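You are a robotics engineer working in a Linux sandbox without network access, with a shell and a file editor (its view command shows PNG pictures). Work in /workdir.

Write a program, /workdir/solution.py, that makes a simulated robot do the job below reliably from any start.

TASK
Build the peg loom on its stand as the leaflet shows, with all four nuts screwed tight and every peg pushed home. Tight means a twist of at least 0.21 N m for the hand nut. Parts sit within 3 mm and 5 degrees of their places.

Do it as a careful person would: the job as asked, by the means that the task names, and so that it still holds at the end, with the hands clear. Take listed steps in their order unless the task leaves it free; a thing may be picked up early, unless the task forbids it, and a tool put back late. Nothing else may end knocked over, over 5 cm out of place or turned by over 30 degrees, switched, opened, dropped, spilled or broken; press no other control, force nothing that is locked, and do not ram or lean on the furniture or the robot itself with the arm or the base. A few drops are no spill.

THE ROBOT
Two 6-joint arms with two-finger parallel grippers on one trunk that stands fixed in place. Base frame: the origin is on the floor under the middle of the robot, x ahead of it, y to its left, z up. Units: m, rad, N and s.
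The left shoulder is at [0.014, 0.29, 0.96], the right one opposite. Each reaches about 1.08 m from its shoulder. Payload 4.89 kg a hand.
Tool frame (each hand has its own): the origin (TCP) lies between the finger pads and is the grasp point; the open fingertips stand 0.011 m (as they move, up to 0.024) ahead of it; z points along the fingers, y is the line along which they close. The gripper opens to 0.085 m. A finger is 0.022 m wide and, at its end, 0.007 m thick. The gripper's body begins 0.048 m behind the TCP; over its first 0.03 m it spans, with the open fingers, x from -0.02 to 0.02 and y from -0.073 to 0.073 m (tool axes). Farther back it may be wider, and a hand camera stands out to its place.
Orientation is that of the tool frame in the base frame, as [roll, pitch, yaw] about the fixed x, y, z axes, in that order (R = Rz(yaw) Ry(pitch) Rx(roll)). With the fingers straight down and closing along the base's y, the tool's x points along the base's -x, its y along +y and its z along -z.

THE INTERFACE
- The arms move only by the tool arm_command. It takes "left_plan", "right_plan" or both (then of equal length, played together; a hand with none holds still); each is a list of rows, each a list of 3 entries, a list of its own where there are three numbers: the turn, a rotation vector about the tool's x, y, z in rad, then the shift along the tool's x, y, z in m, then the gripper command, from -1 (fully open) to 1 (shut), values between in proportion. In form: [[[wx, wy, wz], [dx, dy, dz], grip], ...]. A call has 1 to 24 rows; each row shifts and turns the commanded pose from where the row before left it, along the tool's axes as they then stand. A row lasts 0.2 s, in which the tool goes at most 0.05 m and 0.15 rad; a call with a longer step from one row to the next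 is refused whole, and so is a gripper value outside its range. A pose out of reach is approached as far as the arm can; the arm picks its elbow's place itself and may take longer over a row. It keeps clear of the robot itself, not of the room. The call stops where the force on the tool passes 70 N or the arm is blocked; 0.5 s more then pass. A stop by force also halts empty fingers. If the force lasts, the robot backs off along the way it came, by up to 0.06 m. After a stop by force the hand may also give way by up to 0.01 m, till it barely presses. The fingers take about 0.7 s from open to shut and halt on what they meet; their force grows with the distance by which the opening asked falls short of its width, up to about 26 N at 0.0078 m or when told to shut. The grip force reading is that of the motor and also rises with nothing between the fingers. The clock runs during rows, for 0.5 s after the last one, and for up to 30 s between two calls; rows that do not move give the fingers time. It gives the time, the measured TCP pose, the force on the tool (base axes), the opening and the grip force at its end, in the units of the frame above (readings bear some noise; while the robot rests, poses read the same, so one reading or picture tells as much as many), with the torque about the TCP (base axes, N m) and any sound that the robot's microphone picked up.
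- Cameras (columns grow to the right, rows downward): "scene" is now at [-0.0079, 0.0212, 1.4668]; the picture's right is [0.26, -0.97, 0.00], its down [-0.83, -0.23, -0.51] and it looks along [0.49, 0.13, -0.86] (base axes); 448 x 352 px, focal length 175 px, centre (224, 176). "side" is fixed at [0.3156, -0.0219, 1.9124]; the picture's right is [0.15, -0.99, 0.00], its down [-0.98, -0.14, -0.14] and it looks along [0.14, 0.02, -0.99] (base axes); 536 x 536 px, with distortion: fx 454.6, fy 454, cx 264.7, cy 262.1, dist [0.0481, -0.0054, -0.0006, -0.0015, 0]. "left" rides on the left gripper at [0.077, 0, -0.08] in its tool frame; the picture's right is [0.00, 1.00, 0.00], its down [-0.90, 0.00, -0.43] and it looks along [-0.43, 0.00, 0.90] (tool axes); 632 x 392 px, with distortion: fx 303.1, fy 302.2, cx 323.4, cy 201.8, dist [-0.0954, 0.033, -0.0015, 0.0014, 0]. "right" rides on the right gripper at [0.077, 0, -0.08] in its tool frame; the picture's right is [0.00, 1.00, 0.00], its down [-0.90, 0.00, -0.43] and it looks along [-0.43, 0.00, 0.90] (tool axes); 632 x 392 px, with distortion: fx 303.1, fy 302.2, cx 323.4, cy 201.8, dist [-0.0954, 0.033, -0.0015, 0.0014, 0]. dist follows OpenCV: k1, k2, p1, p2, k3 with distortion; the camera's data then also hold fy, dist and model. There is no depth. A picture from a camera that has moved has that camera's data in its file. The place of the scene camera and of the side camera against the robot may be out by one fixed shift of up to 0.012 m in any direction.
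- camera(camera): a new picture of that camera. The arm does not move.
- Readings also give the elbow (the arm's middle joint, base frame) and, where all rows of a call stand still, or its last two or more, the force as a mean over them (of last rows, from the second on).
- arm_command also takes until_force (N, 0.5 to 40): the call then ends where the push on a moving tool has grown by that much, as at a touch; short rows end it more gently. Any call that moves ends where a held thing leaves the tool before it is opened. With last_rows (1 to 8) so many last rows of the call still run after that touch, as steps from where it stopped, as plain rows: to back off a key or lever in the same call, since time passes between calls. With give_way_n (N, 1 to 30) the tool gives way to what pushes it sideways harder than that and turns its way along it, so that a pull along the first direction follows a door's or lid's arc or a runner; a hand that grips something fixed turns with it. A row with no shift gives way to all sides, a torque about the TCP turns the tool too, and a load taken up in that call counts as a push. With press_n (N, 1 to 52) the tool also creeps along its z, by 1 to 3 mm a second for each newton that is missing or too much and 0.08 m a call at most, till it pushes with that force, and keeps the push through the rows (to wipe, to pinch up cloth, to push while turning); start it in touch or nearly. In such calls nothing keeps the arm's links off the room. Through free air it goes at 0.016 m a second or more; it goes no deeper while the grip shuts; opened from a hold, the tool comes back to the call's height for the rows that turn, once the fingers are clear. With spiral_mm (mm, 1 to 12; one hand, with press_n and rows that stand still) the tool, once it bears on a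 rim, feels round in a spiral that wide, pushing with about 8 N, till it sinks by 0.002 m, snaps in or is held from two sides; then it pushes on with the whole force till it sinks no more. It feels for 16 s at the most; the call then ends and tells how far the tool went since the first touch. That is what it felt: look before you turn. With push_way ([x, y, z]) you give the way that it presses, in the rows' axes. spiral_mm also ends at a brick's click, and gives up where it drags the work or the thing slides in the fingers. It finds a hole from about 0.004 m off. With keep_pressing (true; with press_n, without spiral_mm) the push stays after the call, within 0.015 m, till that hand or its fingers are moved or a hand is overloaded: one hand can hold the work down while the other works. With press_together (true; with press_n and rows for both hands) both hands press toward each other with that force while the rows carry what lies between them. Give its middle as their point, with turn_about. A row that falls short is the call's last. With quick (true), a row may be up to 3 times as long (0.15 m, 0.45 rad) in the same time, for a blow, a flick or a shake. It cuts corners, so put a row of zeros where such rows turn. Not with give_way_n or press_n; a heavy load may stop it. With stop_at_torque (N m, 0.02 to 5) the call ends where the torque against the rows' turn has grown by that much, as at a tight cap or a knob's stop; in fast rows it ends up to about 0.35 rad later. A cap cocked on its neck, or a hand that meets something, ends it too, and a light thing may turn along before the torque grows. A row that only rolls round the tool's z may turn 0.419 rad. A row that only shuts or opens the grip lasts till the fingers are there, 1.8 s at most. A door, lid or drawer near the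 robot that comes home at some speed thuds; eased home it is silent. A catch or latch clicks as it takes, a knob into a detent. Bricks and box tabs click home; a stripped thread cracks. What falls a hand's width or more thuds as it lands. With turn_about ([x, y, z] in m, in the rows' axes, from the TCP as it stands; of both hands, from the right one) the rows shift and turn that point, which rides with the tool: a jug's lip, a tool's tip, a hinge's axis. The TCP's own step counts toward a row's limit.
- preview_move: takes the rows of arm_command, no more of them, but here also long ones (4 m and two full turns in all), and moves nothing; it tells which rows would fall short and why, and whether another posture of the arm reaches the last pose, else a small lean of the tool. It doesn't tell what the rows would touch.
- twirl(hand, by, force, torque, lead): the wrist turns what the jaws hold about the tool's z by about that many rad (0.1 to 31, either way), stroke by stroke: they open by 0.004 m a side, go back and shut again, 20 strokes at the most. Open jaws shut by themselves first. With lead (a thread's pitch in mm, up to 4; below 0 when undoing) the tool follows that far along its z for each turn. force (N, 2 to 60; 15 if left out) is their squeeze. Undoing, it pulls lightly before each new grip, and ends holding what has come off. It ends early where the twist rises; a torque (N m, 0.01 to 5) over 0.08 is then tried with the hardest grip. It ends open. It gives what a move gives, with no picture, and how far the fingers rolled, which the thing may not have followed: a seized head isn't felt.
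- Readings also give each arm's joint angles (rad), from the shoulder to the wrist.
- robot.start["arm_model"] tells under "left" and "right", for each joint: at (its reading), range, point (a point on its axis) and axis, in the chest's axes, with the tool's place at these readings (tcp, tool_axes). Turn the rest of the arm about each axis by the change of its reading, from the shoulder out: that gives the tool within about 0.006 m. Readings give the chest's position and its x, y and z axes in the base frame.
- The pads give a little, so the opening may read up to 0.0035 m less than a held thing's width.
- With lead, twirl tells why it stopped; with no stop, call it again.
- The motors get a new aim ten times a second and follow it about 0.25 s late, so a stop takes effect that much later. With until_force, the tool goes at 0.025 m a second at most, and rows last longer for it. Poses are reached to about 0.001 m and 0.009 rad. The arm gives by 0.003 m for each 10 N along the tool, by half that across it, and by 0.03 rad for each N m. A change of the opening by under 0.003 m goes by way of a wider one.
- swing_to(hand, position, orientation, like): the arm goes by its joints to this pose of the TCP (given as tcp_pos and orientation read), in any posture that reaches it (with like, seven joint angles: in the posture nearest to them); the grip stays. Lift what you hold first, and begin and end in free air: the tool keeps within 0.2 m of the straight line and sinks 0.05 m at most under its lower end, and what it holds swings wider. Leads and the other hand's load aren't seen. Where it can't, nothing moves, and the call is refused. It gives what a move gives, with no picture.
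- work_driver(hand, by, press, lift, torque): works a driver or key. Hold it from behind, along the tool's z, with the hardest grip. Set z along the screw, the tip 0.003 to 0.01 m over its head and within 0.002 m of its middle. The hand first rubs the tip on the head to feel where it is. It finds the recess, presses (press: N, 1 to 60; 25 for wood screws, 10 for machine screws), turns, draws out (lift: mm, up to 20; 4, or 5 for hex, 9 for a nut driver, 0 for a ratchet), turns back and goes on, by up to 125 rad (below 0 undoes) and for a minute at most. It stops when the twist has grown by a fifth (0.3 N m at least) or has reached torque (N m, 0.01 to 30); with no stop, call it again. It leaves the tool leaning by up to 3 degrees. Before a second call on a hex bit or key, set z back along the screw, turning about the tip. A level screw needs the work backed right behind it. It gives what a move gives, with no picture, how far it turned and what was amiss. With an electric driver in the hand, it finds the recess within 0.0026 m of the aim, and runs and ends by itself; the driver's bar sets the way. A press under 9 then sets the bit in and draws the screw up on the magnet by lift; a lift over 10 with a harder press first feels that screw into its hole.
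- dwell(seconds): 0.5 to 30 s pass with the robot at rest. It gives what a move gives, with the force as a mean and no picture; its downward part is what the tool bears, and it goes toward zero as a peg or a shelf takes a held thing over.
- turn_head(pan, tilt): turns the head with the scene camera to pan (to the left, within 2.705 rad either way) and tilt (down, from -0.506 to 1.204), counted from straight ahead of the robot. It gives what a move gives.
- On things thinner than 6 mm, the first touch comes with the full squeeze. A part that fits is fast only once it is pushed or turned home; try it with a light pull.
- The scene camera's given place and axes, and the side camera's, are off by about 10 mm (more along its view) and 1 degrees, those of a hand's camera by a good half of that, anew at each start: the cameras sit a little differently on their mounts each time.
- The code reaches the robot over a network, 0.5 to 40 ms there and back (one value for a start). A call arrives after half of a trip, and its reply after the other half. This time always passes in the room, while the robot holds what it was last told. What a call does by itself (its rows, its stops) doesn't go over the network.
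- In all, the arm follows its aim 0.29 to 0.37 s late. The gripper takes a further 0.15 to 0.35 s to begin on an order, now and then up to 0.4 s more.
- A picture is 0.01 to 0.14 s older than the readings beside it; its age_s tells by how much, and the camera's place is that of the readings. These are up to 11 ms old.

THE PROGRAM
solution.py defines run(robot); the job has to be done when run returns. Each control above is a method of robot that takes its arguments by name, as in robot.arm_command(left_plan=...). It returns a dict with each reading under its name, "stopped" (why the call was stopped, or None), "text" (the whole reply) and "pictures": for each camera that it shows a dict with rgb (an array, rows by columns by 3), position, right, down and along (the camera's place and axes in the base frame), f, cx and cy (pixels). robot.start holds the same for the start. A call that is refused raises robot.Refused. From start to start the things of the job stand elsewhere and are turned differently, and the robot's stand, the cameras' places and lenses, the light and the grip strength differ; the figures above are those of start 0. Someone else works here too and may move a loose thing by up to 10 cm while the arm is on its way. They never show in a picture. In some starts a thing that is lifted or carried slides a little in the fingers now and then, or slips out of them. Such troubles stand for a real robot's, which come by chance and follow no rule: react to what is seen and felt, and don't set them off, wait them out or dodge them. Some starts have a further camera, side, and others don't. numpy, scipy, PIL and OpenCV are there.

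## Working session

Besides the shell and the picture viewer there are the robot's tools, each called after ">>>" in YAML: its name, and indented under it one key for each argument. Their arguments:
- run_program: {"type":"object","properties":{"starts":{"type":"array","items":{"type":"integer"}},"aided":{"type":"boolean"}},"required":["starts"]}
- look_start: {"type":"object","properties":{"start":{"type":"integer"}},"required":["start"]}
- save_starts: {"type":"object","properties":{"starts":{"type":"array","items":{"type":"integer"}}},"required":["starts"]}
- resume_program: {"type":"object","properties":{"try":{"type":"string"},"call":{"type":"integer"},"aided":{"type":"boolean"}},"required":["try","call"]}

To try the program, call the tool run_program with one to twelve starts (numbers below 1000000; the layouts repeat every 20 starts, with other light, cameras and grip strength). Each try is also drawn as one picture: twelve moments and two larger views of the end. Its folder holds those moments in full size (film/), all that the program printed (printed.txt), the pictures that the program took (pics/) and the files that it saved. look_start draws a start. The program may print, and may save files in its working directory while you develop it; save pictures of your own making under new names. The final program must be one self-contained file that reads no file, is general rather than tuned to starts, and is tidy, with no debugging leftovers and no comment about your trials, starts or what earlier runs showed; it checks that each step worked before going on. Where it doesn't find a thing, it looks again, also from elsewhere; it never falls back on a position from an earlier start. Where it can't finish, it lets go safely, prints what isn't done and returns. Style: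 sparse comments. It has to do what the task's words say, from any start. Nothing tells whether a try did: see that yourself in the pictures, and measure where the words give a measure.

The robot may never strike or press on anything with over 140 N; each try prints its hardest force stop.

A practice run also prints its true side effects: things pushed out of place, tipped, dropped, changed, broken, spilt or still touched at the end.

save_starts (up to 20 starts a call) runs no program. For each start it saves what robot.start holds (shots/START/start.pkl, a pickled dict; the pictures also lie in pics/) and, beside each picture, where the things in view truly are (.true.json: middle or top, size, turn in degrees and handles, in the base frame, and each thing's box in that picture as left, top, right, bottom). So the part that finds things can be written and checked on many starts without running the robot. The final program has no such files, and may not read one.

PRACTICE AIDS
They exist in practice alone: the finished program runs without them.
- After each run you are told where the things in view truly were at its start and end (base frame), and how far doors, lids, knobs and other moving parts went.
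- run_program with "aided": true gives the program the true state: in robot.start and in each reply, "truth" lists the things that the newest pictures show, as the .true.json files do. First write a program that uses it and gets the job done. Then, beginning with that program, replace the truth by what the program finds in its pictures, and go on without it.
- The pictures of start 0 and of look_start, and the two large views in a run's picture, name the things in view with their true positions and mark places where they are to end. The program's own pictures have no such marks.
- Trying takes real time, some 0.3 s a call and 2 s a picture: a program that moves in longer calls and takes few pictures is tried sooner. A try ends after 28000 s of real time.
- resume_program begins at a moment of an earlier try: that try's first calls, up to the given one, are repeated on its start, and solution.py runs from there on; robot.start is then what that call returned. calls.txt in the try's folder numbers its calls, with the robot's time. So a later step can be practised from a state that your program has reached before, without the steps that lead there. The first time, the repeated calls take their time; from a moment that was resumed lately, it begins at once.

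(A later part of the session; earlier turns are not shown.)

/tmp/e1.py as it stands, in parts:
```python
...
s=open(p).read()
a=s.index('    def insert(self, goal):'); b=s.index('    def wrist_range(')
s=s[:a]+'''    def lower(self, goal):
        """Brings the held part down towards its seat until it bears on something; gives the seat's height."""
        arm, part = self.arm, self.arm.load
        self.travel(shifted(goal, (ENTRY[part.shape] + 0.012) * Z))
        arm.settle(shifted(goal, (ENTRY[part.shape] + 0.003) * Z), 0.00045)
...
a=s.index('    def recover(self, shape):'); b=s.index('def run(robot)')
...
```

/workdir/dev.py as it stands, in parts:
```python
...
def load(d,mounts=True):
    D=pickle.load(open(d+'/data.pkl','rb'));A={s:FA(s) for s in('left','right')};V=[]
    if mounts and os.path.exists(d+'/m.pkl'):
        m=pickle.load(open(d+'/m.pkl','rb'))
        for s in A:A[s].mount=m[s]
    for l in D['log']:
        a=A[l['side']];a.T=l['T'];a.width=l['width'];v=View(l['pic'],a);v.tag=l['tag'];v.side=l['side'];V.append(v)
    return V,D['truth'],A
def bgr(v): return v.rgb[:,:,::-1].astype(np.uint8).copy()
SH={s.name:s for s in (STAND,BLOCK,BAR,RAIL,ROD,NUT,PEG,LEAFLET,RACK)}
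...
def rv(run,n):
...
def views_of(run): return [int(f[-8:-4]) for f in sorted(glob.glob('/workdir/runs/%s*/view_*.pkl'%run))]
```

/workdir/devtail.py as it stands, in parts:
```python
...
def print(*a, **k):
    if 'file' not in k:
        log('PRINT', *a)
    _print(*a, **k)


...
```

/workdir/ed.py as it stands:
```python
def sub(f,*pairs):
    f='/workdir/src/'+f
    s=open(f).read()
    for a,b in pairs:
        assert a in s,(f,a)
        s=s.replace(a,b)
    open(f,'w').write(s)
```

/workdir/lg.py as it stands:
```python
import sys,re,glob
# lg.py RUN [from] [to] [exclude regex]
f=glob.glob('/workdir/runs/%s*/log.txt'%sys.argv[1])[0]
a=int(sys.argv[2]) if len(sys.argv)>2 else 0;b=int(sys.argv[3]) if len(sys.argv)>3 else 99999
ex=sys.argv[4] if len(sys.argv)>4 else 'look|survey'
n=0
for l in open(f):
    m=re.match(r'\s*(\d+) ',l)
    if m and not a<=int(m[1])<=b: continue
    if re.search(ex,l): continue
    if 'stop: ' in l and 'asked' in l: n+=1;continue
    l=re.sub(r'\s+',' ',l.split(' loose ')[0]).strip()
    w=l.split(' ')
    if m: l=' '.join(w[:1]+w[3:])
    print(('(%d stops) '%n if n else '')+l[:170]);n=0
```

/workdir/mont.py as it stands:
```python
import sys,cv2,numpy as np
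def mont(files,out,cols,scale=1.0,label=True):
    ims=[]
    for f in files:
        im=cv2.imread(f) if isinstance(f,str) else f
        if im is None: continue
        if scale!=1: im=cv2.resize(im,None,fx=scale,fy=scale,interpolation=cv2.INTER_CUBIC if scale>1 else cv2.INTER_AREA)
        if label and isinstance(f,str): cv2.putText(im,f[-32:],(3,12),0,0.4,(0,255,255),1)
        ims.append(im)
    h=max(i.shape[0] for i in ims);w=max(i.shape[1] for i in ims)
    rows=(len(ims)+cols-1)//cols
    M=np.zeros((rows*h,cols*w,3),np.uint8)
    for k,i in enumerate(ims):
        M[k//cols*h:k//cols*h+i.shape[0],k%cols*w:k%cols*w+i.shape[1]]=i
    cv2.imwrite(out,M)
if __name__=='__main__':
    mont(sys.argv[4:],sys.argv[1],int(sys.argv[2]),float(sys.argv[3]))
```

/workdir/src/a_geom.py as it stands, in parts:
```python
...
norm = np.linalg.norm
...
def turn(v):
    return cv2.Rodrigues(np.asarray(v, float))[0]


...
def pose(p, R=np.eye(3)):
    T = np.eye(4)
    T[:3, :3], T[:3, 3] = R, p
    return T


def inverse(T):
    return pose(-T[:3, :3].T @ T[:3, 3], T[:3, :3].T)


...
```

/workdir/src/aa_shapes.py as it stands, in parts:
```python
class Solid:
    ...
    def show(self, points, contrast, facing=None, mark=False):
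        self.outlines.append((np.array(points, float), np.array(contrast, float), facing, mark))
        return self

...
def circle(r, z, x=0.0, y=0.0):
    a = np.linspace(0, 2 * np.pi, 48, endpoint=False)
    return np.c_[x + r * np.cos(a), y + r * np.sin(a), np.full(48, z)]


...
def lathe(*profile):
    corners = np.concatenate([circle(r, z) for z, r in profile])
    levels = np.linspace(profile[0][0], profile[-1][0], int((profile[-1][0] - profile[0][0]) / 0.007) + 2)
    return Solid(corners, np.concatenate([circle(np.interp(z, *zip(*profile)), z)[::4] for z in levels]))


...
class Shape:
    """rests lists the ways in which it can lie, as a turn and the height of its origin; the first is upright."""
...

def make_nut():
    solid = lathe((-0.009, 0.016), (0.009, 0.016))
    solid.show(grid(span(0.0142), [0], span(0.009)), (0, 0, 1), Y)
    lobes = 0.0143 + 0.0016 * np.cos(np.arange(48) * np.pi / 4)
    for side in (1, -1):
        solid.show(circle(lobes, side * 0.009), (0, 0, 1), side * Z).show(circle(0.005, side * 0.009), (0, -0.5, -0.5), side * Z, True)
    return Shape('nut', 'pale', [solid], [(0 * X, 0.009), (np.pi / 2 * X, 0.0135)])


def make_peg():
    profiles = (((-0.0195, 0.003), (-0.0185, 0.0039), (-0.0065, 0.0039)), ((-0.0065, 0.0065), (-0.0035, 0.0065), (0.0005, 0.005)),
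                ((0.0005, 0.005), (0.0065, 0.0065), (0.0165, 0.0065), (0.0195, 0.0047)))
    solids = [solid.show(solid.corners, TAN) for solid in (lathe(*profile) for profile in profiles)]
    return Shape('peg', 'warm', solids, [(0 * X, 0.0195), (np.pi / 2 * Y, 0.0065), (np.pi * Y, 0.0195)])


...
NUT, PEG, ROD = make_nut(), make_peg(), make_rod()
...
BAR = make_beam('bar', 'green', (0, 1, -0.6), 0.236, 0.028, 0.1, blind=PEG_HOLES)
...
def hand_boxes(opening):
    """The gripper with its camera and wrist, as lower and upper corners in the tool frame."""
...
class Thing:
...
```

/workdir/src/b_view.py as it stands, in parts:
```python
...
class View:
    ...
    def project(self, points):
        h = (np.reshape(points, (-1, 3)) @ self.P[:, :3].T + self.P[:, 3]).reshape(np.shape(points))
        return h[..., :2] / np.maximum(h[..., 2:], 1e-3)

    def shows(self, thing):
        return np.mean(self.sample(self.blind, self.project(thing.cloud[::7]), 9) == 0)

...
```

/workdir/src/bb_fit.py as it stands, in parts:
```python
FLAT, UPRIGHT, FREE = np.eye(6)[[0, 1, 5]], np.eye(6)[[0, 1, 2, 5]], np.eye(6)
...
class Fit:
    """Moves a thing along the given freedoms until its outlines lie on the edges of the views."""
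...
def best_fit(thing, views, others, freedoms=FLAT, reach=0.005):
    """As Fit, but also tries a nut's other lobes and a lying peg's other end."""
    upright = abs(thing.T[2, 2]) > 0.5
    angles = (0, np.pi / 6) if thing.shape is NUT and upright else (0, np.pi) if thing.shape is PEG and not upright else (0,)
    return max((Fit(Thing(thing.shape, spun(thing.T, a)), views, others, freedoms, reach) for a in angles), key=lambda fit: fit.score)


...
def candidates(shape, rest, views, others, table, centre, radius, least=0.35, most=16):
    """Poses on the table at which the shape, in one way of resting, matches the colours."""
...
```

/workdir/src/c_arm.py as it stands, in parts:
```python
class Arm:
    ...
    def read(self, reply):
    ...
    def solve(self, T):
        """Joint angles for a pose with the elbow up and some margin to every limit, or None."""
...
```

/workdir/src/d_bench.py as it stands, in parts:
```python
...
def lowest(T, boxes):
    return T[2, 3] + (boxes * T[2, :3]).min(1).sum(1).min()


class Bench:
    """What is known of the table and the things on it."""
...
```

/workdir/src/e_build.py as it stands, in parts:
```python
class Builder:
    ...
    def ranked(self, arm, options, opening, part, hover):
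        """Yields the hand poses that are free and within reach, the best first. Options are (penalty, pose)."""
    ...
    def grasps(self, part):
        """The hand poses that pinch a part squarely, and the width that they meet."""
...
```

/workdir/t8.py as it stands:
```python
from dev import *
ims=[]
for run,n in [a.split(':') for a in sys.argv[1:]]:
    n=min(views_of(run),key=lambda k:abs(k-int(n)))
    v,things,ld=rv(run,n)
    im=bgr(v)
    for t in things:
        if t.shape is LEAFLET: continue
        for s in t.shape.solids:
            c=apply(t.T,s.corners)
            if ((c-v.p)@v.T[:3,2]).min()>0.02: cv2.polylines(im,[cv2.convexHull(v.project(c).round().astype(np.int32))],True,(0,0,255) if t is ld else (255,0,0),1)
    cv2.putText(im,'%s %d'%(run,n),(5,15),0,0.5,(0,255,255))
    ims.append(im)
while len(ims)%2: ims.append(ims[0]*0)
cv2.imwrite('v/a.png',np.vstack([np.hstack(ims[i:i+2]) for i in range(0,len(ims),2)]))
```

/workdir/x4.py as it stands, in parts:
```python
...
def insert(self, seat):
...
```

View /workdir/runs/033_start55/film.png

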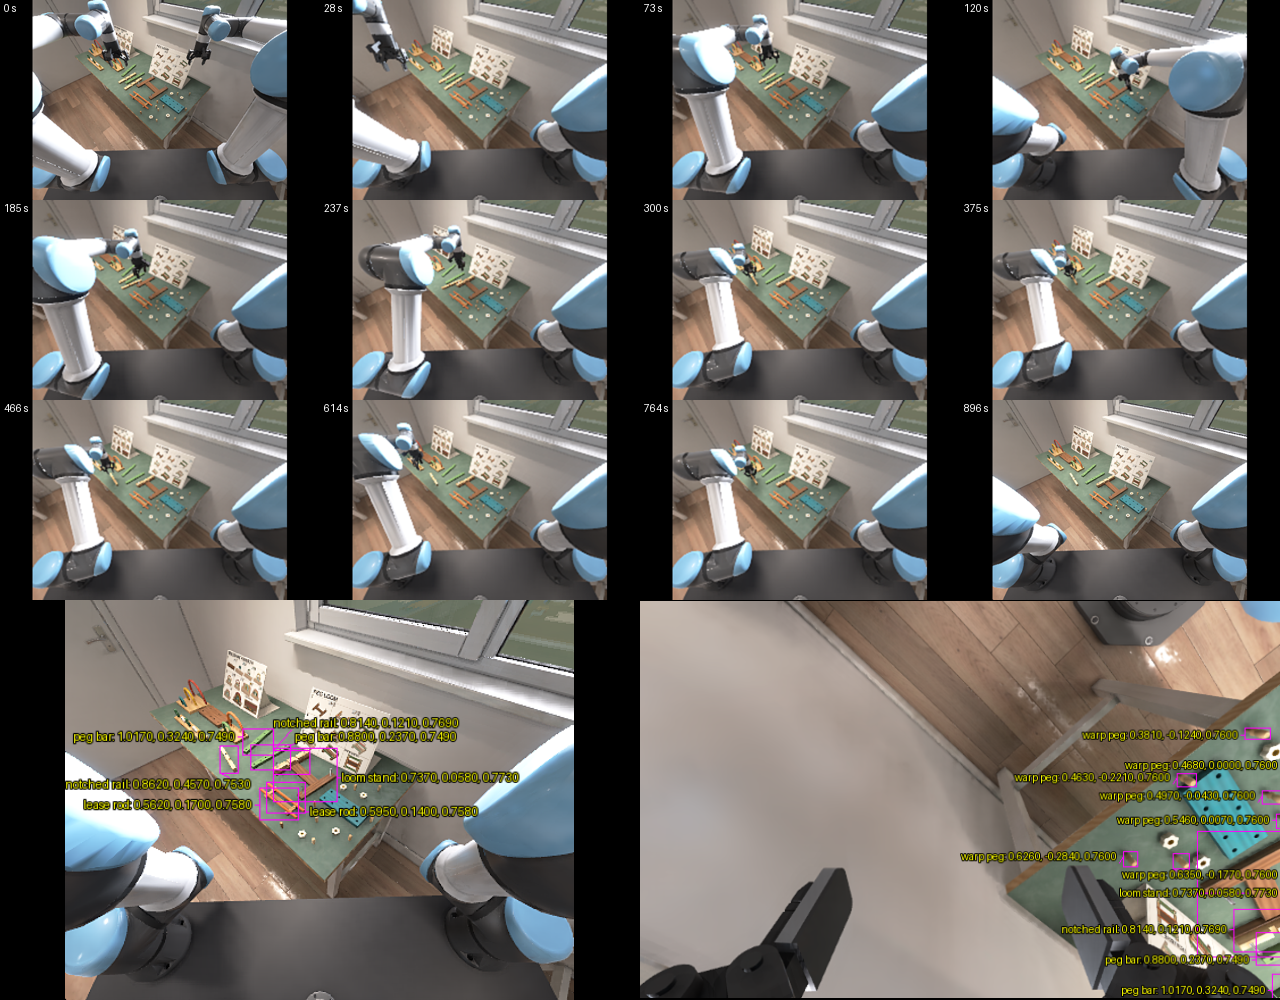

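```bash
cd /workdir; python -c "
from dev import *
print([n for n in views_of('033_start42') if 160<n<215])"; python t8.py 033_start42:178 033_start42:180 033_start42:186 033_start42:190
```

```text
[164, 167, 178, 180, 182, 186, 191, 194, 197, 201, 206, 209, 212]
```

View /workdir/v/a.png

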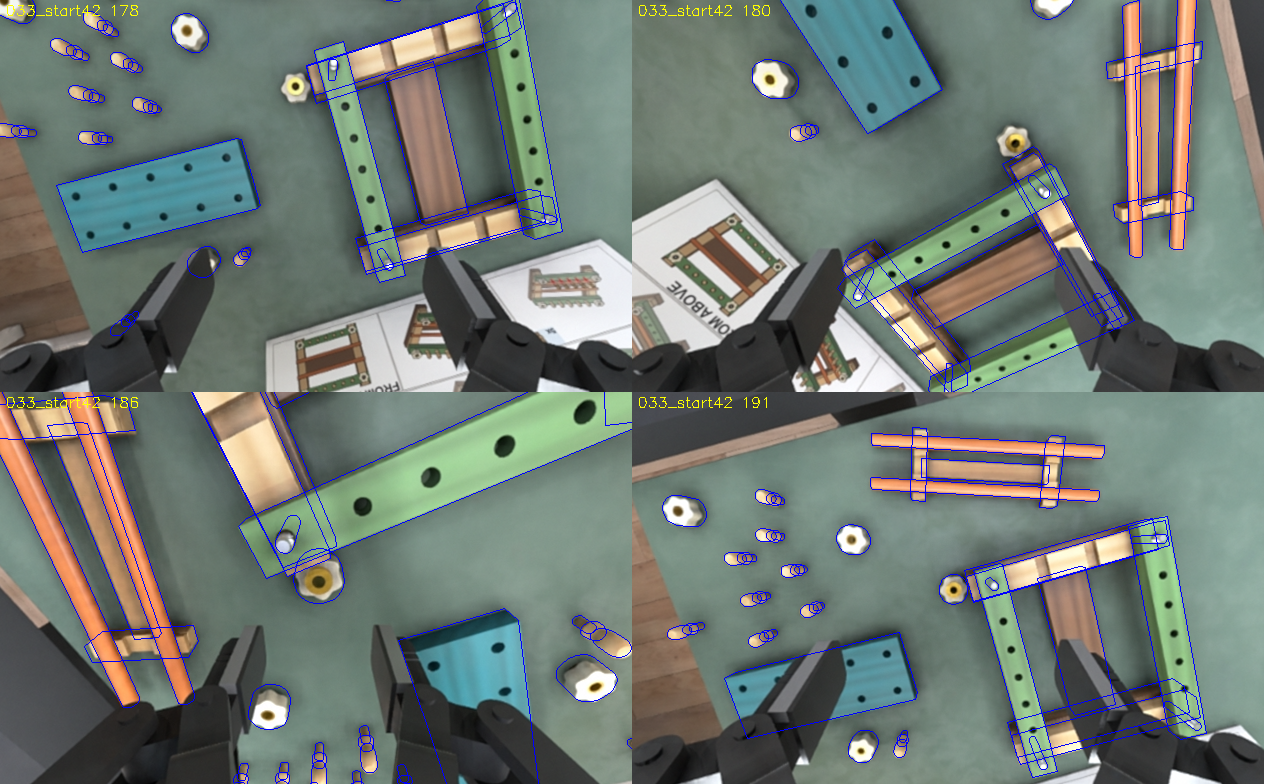

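```bash
cd /workdir; cat > t15.py <<'EOF'
from dev import *
rows=[]
P=[np.array([.3835,.0791,.749])]
v,things,_=rv('033_start42',191)
P+=[t.p for t in things if t.shape is NUT and norm(t.p-P[0])>0.02][:1]
for p in P:
    ims=[]
    for n in (178,180,182,186,191,194,197,201):
        v,things,ld=rv('033_start42',n)
        c=v.project(p);s=int(0.055*303/norm(v.p-p))
        ims.append(cv2.resize(cv2.getRectSubPix(bgr(v),(s,s),tuple(map(float,c))),(300,300),interpolation=cv2.INTER_CUBIC))
        if n in(186,201) and p is P[0]:
            t=min(things,key=lambda t:norm(t.p-p));f=best_fit(t,[v],[o for o in things if o is not t],FLAT,0.008);print(f.quality,f.marks,f.count,f.p)
    rows+=[np.hstack(ims[:4]),np.hstack(ims[4:])]
cv2.imwrite('v/a.png',np.vstack(rows[:3]))
EOF
python t15.py
```

```text
0.225 0.8947368421052632 50 [0.3832 0.0789 0.7485]
0.28205128205128205 0.8947368421052632 49 [0.3833 0.0789 0.7485]
```

View /workdir/v/a.png

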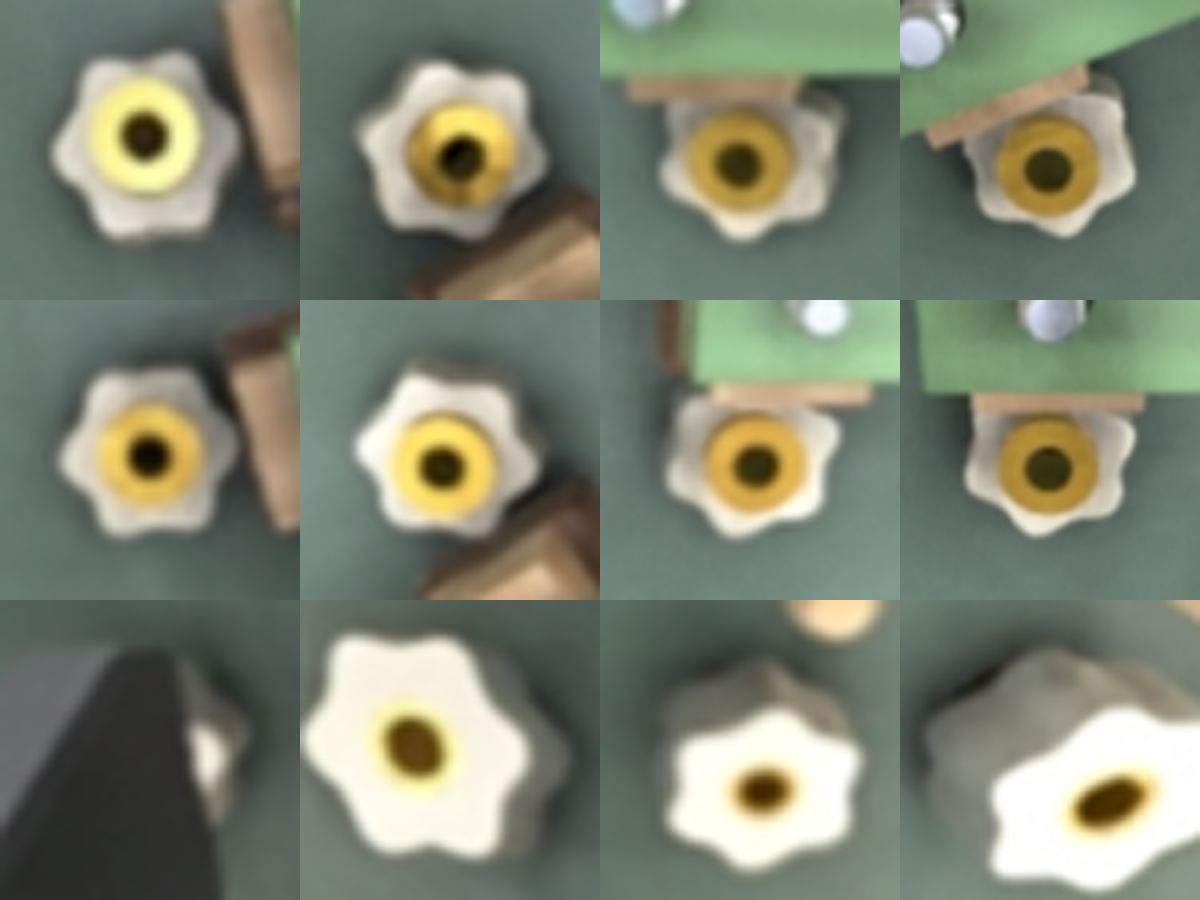

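```bash
cd /workdir; cat > off.py <<'EOF'
from dev import *
class FakeRobot:
    Refused=KeyError
    def __init__(s,start): s.start=start;s.previews=0
    def preview_move(s,**k): s.previews+=1;return {}
def state(run,n):
    fs=sorted(glob.glob('/workdir/runs/%s*/state_*.pkl'%run));f=min(fs,key=lambda f:abs(int(f[-8:-4])-n))
    S=pickle.load(open(f,'rb'))
    def th(x):
        t=Thing(SH[x[0]],x[1]);t.seat=x[2];return t
    b=Builder(FakeRobot(S['start']))
    for a,(m,tone,order) in zip(b.arms,S['arms']):
        a.mount,a.tone,a.order=m,tone,order;a.T=a.park;a.p,a.R=a.T[:3,3],a.T[:3,:3];a.q=a.solve(a.T)
    b.arm=b.arms[S['arm']]
    B=b.bench=Bench.__new__(Bench)
    B.table,B.clutter,B.border,B.stand=S['table'],S['clutter'],S['border'],th(S['stand'])
    B.fixtures,B.loose,B.built=([th(x) for x in S[k]] for k in('fixtures','loose','built'))
    return b
EOF
cat > t16.py <<'EOF'
from off import *
for run,n in (('033_start47',1090),('033_start47',1186),('033_start49',803),('033_start49',896)):
    b=state(run,n);part=b.bench.loose[0];print(run,part.p,part.axis)
    spots=b.bench.spots(part,[np.eye(3)]);targets=spots[:4]+spots[4:400:20]
    options,width=b.grasps(part)
    for arm in b.arms:
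        for g in b.ranked(arm,options,width+0.014,part,0.08):
            places=b.places(PEG,targets,inverse(g)@part.T)
            ok=sum(T[2,2]<-0.5 and lowest(T,hand_boxes(width+0.01))>b.bench.table+0.001 for _,T in places)
            print('  ',arm.side,g[:3,2],g[:3,0],ok,'low %.4f'%max(lowest(T,hand_boxes(width+0.01))-b.bench.table for _,T in places),next(b.ranked(arm,places,width+0.01,part,0.06),None) is not None)
EOF
python t16.py; python lg.py 033_start46 860 960 'look|survey|loom w|hold|above|guide|audit' | cut -c1-120; python lg.py 033_start49 740 803 'look|survey|loom w|hold|above|guide|audit' | cut -c1-120
```

```text
033_start47 [0.3233 0.0559 0.7463] [0.4856 0.8742 0.    ]
   left [-0. -0. -1.] [ 0.4856  0.8742 -0.    ] 0 low -0.0315 False
   left [ 0.  0. -1.] [-0.4856 -0.8742 -0.    ] 0 low -0.0735 False
   left [ 0.2742  0.4936 -0.8253] [-0.4008 -0.7215 -0.5646] 0 low -0.2313 False
   left [ 0.3484  0.6271 -0.6967] [0.3383 0.609  0.7174] 0 low -0.2815 False
   left [ 0.3978  0.7161 -0.5735] [0.2785 0.5013 0.8192] 0 low -0.3133 False
   right [ 0.  0. -1.] [-0.4856 -0.8742 -0.    ] 0 low -0.0735 False
   right [-0. -0. -1.] [ 0.4856  0.8742 -0.    ] 0 low -0.0315 False
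   right [ 0.2742  0.4936 -0.8253] [-0.4008 -0.7215 -0.5646] 0 low -0.2313 False
   right [ 0.3484  0.6271 -0.6967] [0.3383 0.609  0.7174] 0 low -0.2815 False
   right [ 0.3978  0.7161 -0.5735] [0.2785 0.5013 0.8192] 0 low -0.3133 False
033_start47 [0.3222 0.0547 0.7463] [0.4995 0.8663 0.    ]
   left [-0. -0. -1.] [ 0.4995  0.8663 -0.    ] 0 low -0.0315 False
   left [ 0.  0. -1.] [-0.4995 -0.8663 -0.    ] 0 low -0.0735 False
   left [ 0.282   0.4892 -0.8253] [-0.4123 -0.715  -0.5646] 0 low -0.2313 False
   left [ 0.3583  0.6215 -0.6967] [0.348  0.6036 0.7174] 0 low -0.2815 False
   left [ 0.4092  0.7097 -0.5735] [0.2865 0.4968 0.8192] 0 low -0.3133 False
   right [ 0.  0. -1.] [-0.4995 -0.8663 -0.    ] 0 low -0.0735 False
   right [-0. -0. -1.] [ 0.4995  0.8663 -0.    ] 0 low -0.0315 False
   right [ 0.282   0.4892 -0.8253] [-0.4123 -0.715  -0.5646] 0 low -0.2313 False
   right [ 0.3583  0.6215 -0.6967] [0.348  0.6036 0.7174] 0 low -0.2815 False
   right [ 0.4092  0.7097 -0.5735] [0.2865 0.4968 0.8192] 0 low -0.3133 False
033_start49 [0.4021 0.0097 0.7461] [-0.1595  0.9872  0.    ]
   left [ 0. -0. -1.] [-0.1595  0.9872 -0.    ] 0 low -0.0315 False
   left [-0.  0. -1.] [ 0.1595 -0.9872 -0.    ] 0 low -0.0735 False
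   left [-0.0901  0.5574 -0.8253] [ 0.1317 -0.8148 -0.5646] 0 low -0.2313 False
   left [-0.1144  0.7082 -0.6967] [-0.1111  0.6878  0.7174] 0 low -0.2815 False
   right [-0.  0. -1.] [ 0.1595 -0.9872 -0.    ] 0 low -0.0735 False
   right [ 0. -0. -1.] [-0.1595  0.9872 -0.    ] 0 low -0.0315 False
   right [-0.0901  0.5574 -0.8253] [ 0.1317 -0.8148 -0.5646] 0 low -0.2313 False
   right [-0.1144  0.7082 -0.6967] [-0.1111  0.6878  0.7174] 0 low -0.2815 False
033_start49 [0.4014 0.0078 0.7461] [-0.1397  0.9902  0.    ]
   left [ 0. -0. -1.] [-0.1397  0.9902 -0.    ] 0 low -0.0315 False
   left [-0.  0. -1.] [ 0.1397 -0.9902 -0.    ] 0 low -0.0735 False
   left [-0.0789  0.5591 -0.8253] [ 0.1153 -0.8172 -0.5646] 0 low -0.2313 False
   left [-0.1002  0.7103 -0.6967] [-0.0973  0.6899  0.7174] 0 low -0.2815 False
   left [-0.1145  0.8112 -0.5735] [-0.0801  0.5679  0.8192] 0 low -0.3133 False
   right [-0.  0. -1.] [ 0.1397 -0.9902 -0.    ] 0 low -0.0735 False
   right [ 0. -0. -1.] [-0.1397  0.9902 -0.    ] 0 low -0.0315 False
   right [-0.0789  0.5591 -0.8253] [ 0.1153 -0.8172 -0.5646] 0 low -0.2313 False
   right [-0.1002  0.7103 -0.6967] [-0.0973  0.6899  0.7174] 0 low -0.2815 False
   right [-0.1145  0.8112 -0.5735] [-0.0801  0.5679  0.8192] 0 low -0.3133 False
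863 width [12.9]
870 insert [-0.01 0.39 -0.2 -3.3 0.4 8.2 ]
871 harder [ 0.09 0.39 -0.2 -3.6 0.8 13.5 ]
878 seated q0.70 m0.50 n35 [-0.47 0.03 0. ]
878 install peg [-82. 31.] built 18
878 take left peg at [ 629.95 -172.9 759.47] slack 0.014
885 width [12.8]
894 insert [ 0.41 0.23 -0.1 -1.5 0.4 7.8 ]
895 harder [ 0.41 0.23 -0.1 -3. 0.6 12.7 ]
902 seated q0.71 m0.50 n36 [-0.51 -0.35 0. ]
902 install peg [-82. 62.] built 19
902 relay
906 take right peg at [ 495.19 -186.78 746.47] slack 0.014
914 width [12.8]
915 set_down
(1 stops) 921 install peg [-82. 62.] built 19
921 take right peg at [ 421.67 -150.95 759.48] slack 0.014
929 width [12.7]
937 insert [ 0.33 0.55 -0.4 -1.1 -2.9 7.4 ]
938 harder [ 0.33 0.65 -0.5 -1.3 -3.4 12.2 ]
945 seated q0.68 m0.50 n35 [-0.24 0.31 0. ]
953 withdraw
954 PRINT the loom is built
954 end
740 seated q0.69 m0.50 n34 [-0.32 0.36 0. ]
740 install peg [-82. 62.] built 19
740 relay
740 rescue
746 rough width [12.8 13. ]
748 set_down
(1 stops) 755 search
763 update
763 install peg [-82. 62.] built 19
763 relay
779 rescue
786 rough width [12.8 13. ]
788 set_down
(1 stops) 795 search
803 update
803 install peg [-82. 62.] built 19
803 relay
```

```bash
cd /workdir; cat > t17.py <<'EOF'
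from dev import *
# fit knob-underside height, boss radius on the upside-down nut
V=[rv('033_start42',n) for n in (178,180,182,186,191,194,197,201,206,209,212)]
views=[v for v,_,_ in V];things=V[4][1]
p=np.array([.3835,.0791,.7485]);others=[t for t in things if norm(t.p-p)>0.01]
def mk(zk,rb,lob=(0.0143,0.0016)):
    solid=lathe((-0.009,0.016),(0.009,0.016))
    lobes=lob[0]+lob[1]*np.cos(np.arange(48)*np.pi/4)
    solid.show(circle(lobes,zk),(0,0,1),Z)
    boss=lathe((0,0.001),(0.009,0.001)).show(circle(rb,0.009),(1,0,-1),Z,True)
    return Shape('x','pale',[solid,boss])
for zk in (0,0.001,0.002,0.003,0.004,0.005,0.006):
  out=[]
  for rb in (0.008,0.0085,0.009,0.0095):
    f=max((Fit(Thing(mk(zk,rb),pose(p,turn(a*Z))),views,others,FLAT,0.003) for a in (0,np.pi/6)),key=lambda f:f.score)
    out.append('%.2f/%.2f'%(f.quality,f.marks))
  print(zk,out)
EOF
python t17.py; python t8.py 033_start46:252 033_start46:470 033_start46:468 033_start46:950
```

```text
0 ['0.53/0.55', '0.51/0.89', '0.50/0.99', '0.54/0.86']
0.001 ['0.65/0.55', '0.59/0.88', '0.61/0.99', '0.63/0.87']
0.002 ['0.74/0.55', '0.75/0.91', '0.72/0.99', '0.74/0.87']
0.003 ['0.84/0.53', '0.86/0.91', '0.85/0.99', '0.86/0.89']
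0.004 ['0.91/0.59', '0.91/0.94', '0.92/0.99', '0.92/0.92']
0.005 ['0.91/0.62', '0.93/0.95', '0.93/0.99', '0.92/0.94']
0.006 ['0.91/0.57', '0.91/0.96', '0.92/0.99', '0.91/0.96']
```

```bash
cd /workdir; cat > t18.py <<'EOF'
from dev import *
run='033_start0'
ns=[n for n in views_of(run) if 208<n<=221];print(ns)
V=[rv(run,n) for n in ns];views=[v for v,_,_ in V];things=V[-1][1]
c=np.array([.437,.385,.74])
for rest in BAR.rests:
    for s,T in candidates(BAR,rest,views[:3],things,0.7396,c,0.28,0.2,4):
        f=best_fit(Thing(BAR,T),views[:3],things)
        print(rest[2,:3].round(),'%.2f'%s,T[:3,3],'q%.2f m%.2f s%.2f'%(f.quality,f.marks,f.score),f.p,[round(v.shows(Thing(BAR,T)),2) for v in views])
EOF
python t18.py; python t8.py 033_start0:211 033_start0:213 033_start0:216 033_start0:221
```

```text
[210, 213, 216, 218, 221]
[0. 0. 1.] 0.85 [0.445  0.385  0.7486] q0.16 m0.01 s-0.75 [0.4401 0.381  0.7486] [np.float64(1.0), np.float64(0.94), np.float64(1.0), np.float64(1.0), np.float64(0.83)]
[0. 0. 1.] 0.27 [0.497  0.213  0.7486] q0.00 m0.50 s-0.33 [0.4923 0.213  0.7486] [np.float64(0.66), np.float64(0.92), np.float64(0.62), np.float64(0.22), np.float64(1.0)]
[0. 0. 1.] 0.25 [0.669  0.325  0.7486] q0.00 m0.50 s-0.20 [0.669  0.325  0.7486] [np.float64(0.56), np.float64(0.69), np.float64(0.97), np.float64(0.61), np.float64(0.73)]
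[0. 0. 1.] 0.24 [0.341  0.165  0.7486] q0.00 m0.44 s-0.36 [0.3379 0.1645 0.7486] [np.float64(1.0), np.float64(0.2), np.float64(0.69), np.float64(0.03), np.float64(0.94)]
[0. 1. 0.] 0.96 [0.441  0.385  0.7536] q0.99 m0.06 s0.37 [0.4418 0.3857 0.7536] [np.float64(1.0), np.float64(0.91), np.float64(1.0), np.float64(1.0), np.float64(0.75)]
[0. 1. 0.] 0.29 [0.297  0.169  0.7536] q0.48 m0.50 s-0.01 [0.3001 0.1658 0.7536] [np.float64(0.94), np.float64(0.08), np.float64(0.67), np.float64(0.06), np.float64(0.64)]
[0. 1. 0.] 0.26 [0.345  0.169  0.7536] q0.23 m0.50 s-0.24 [0.3461 0.1661 0.7536] [np.float64(1.0), np.float64(0.19), np.float64(0.67), np.float64(0.06), np.float64(0.91)]
[0. 1. 0.] 0.26 [0.493  0.225  0.7536] q0.41 m0.31 s-0.37 [0.4921 0.222  0.7536] [np.float64(0.7), np.float64(0.97), np.float64(0.61), np.float64(0.44), np.float64(1.0)]
[ 0. -1.  0.] 0.96 [0.441  0.385  0.7536] q0.99 m0.04 s0.16 [0.4418 0.3857 0.7536] [np.float64(1.0), np.float64(0.91), np.float64(1.0), np.float64(1.0), np.float64(0.73)]
[ 0. -1.  0.] 0.29 [0.297  0.169  0.7536] q0.48 m0.50 s-0.01 [0.3001 0.1658 0.7536] [np.float64(0.91), np.float64(0.09), np.float64(0.62), np.float64(0.05), np.float64(0.67)]
[ 0. -1.  0.] 0.26 [0.345  0.169  0.7536] q0.23 m0.50 s-0.24 [0.3461 0.1661 0.7536] [np.float64(1.0), np.float64(0.22), np.float64(0.64), np.float64(0.03), np.float64(0.91)]
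[ 0. -1.  0.] 0.26 [0.493  0.225  0.7536] q0.45 m0.32 s-0.18 [0.491  0.2226 0.7536] [np.float64(0.81), np.float64(0.98), np.float64(0.59), np.float64(0.41), np.float64(1.0)]
[ 0.  0. -1.] 0.85 [0.445  0.385  0.7486] q0.16 m0.02 s-0.48 [0.4401 0.3811 0.7486] [np.float64(1.0), np.float64(0.91), np.float64(1.0), np.float64(1.0), np.float64(0.73)]
[ 0.  0. -1.] 0.27 [0.497  0.213  0.7486] q0.00 m0.50 s-0.33 [0.4923 0.213  0.7486] [np.float64(0.69), np.float64(0.95), np.float64(0.59), np.float64(0.06), np.float64(1.0)]
[ 0.  0. -1.] 0.25 [0.669  0.325  0.7486] q0.00 m0.50 s-0.20 [0.669  0.325  0.7486] [np.float64(0.5), np.float64(0.66), np.float64(0.94), np.float64(0.61), np.float64(0.73)]
[ 0.  0. -1.] 0.24 [0.341  0.165  0.7486] q0.47 m0.03 s-0.48 [0.3311 0.1653 0.7486] [np.float64(0.98), np.float64(0.16), np.float64(0.62), np.float64(0.05), np.float64(0.84)]
```

View /workdir/v/a.png

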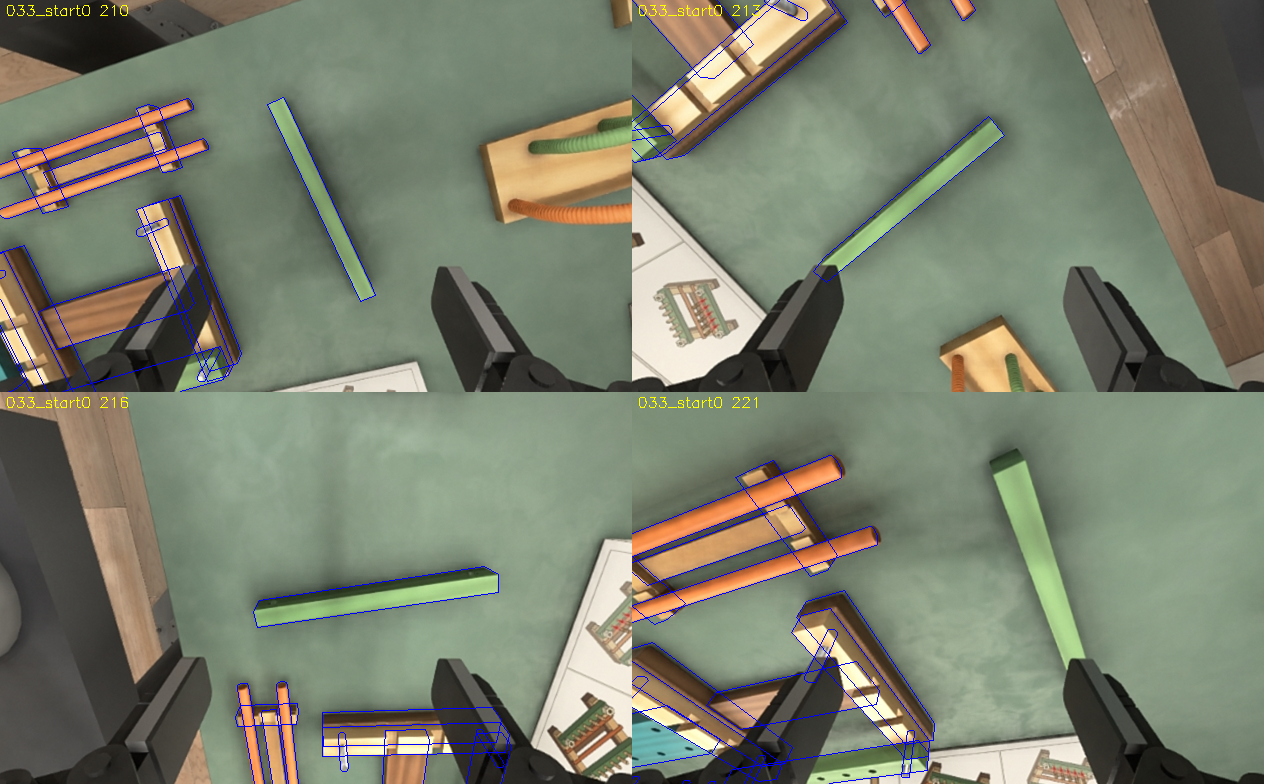

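```bash
cd /workdir; rm -rf src_bak2; cp -r src src_bak2; cat > /tmp/e2.py <<'EOF'
import sys; sys.path.insert(0,'/workdir')
from ed import sub
def between(f,a,b,new):
    p='/workdir/src/'+f; s=open(p).read(); i=s.index(a); j=s.index(b,i) if b else len(s)
    open(p,'w').write(s[:i]+new+s[j:])

between('aa_shapes.py','def make_nut():','def make_peg():','''def make_nut():
    """A knob with six lobes on a brass boss."""
    knob, boss = lathe((-0.0045, 0.016), (0.009, 0.016)), lathe((-0.009, 0.009), (-0.0045, 0.009))
    lobes = 0.0143 + 0.0016 * np.cos(np.arange(48) * np.pi / 4)
    knob.show(circle(lobes, 0.009), (0, 0, 1), Z).show(circle(0.005, 0.009), (0, -0.5, -0.5), Z, True)
    knob.show(circle(lobes, -0.0045), (0, 0, 1), -Z)
    boss.show(circle(0.009, -0.009), (1, 0, -1), -Z, True)
    rim = lathe((-0.0045, 0.0147), (0.009, 0.0147)).corners
    knob.show(rim, (0, 0, 1), LYING)
    boss.show(boss.corners, (1, 0, -1), LYING)
    return Shape('nut', 'pale', [knob, boss], [(0 * X, 0.009), (np.pi / 2 * X, 0.015), (np.pi * X, 0.009)])


''')
EOF
grep -n "facing" src/*.py | cut -c1-170
```

```text
src/aa_shapes.py:9:    def show(self, points, contrast, facing=None, mark=False):
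src/aa_shapes.py:10:        self.outlines.append((np.array(points, float), np.array(contrast, float), facing, mark))
src/aa_shapes.py:15:        for points, contrast, facing, mark in self.outlines:
src/aa_shapes.py:16:            solid.show(apply(T, points), contrast, None if facing is None else T[:3, :3] @ facing, mark)
src/bb_fit.py:33:            for points, contrast, facing, mark in solid.outlines:
src/bb_fit.py:35:                if facing is not None:
src/bb_fit.py:36:                    facing, sight = thing.T[:3, :3] @ facing, view.p - points.mean(0)
src/bb_fit.py:37:                    if facing @ sight < 0.25 * norm(sight) or not (facing[2] > 0.6 or mark and len(points) > 4):
src/bb_fit.py:40:                    points, normals = outline(view, points, facing is not None)
```

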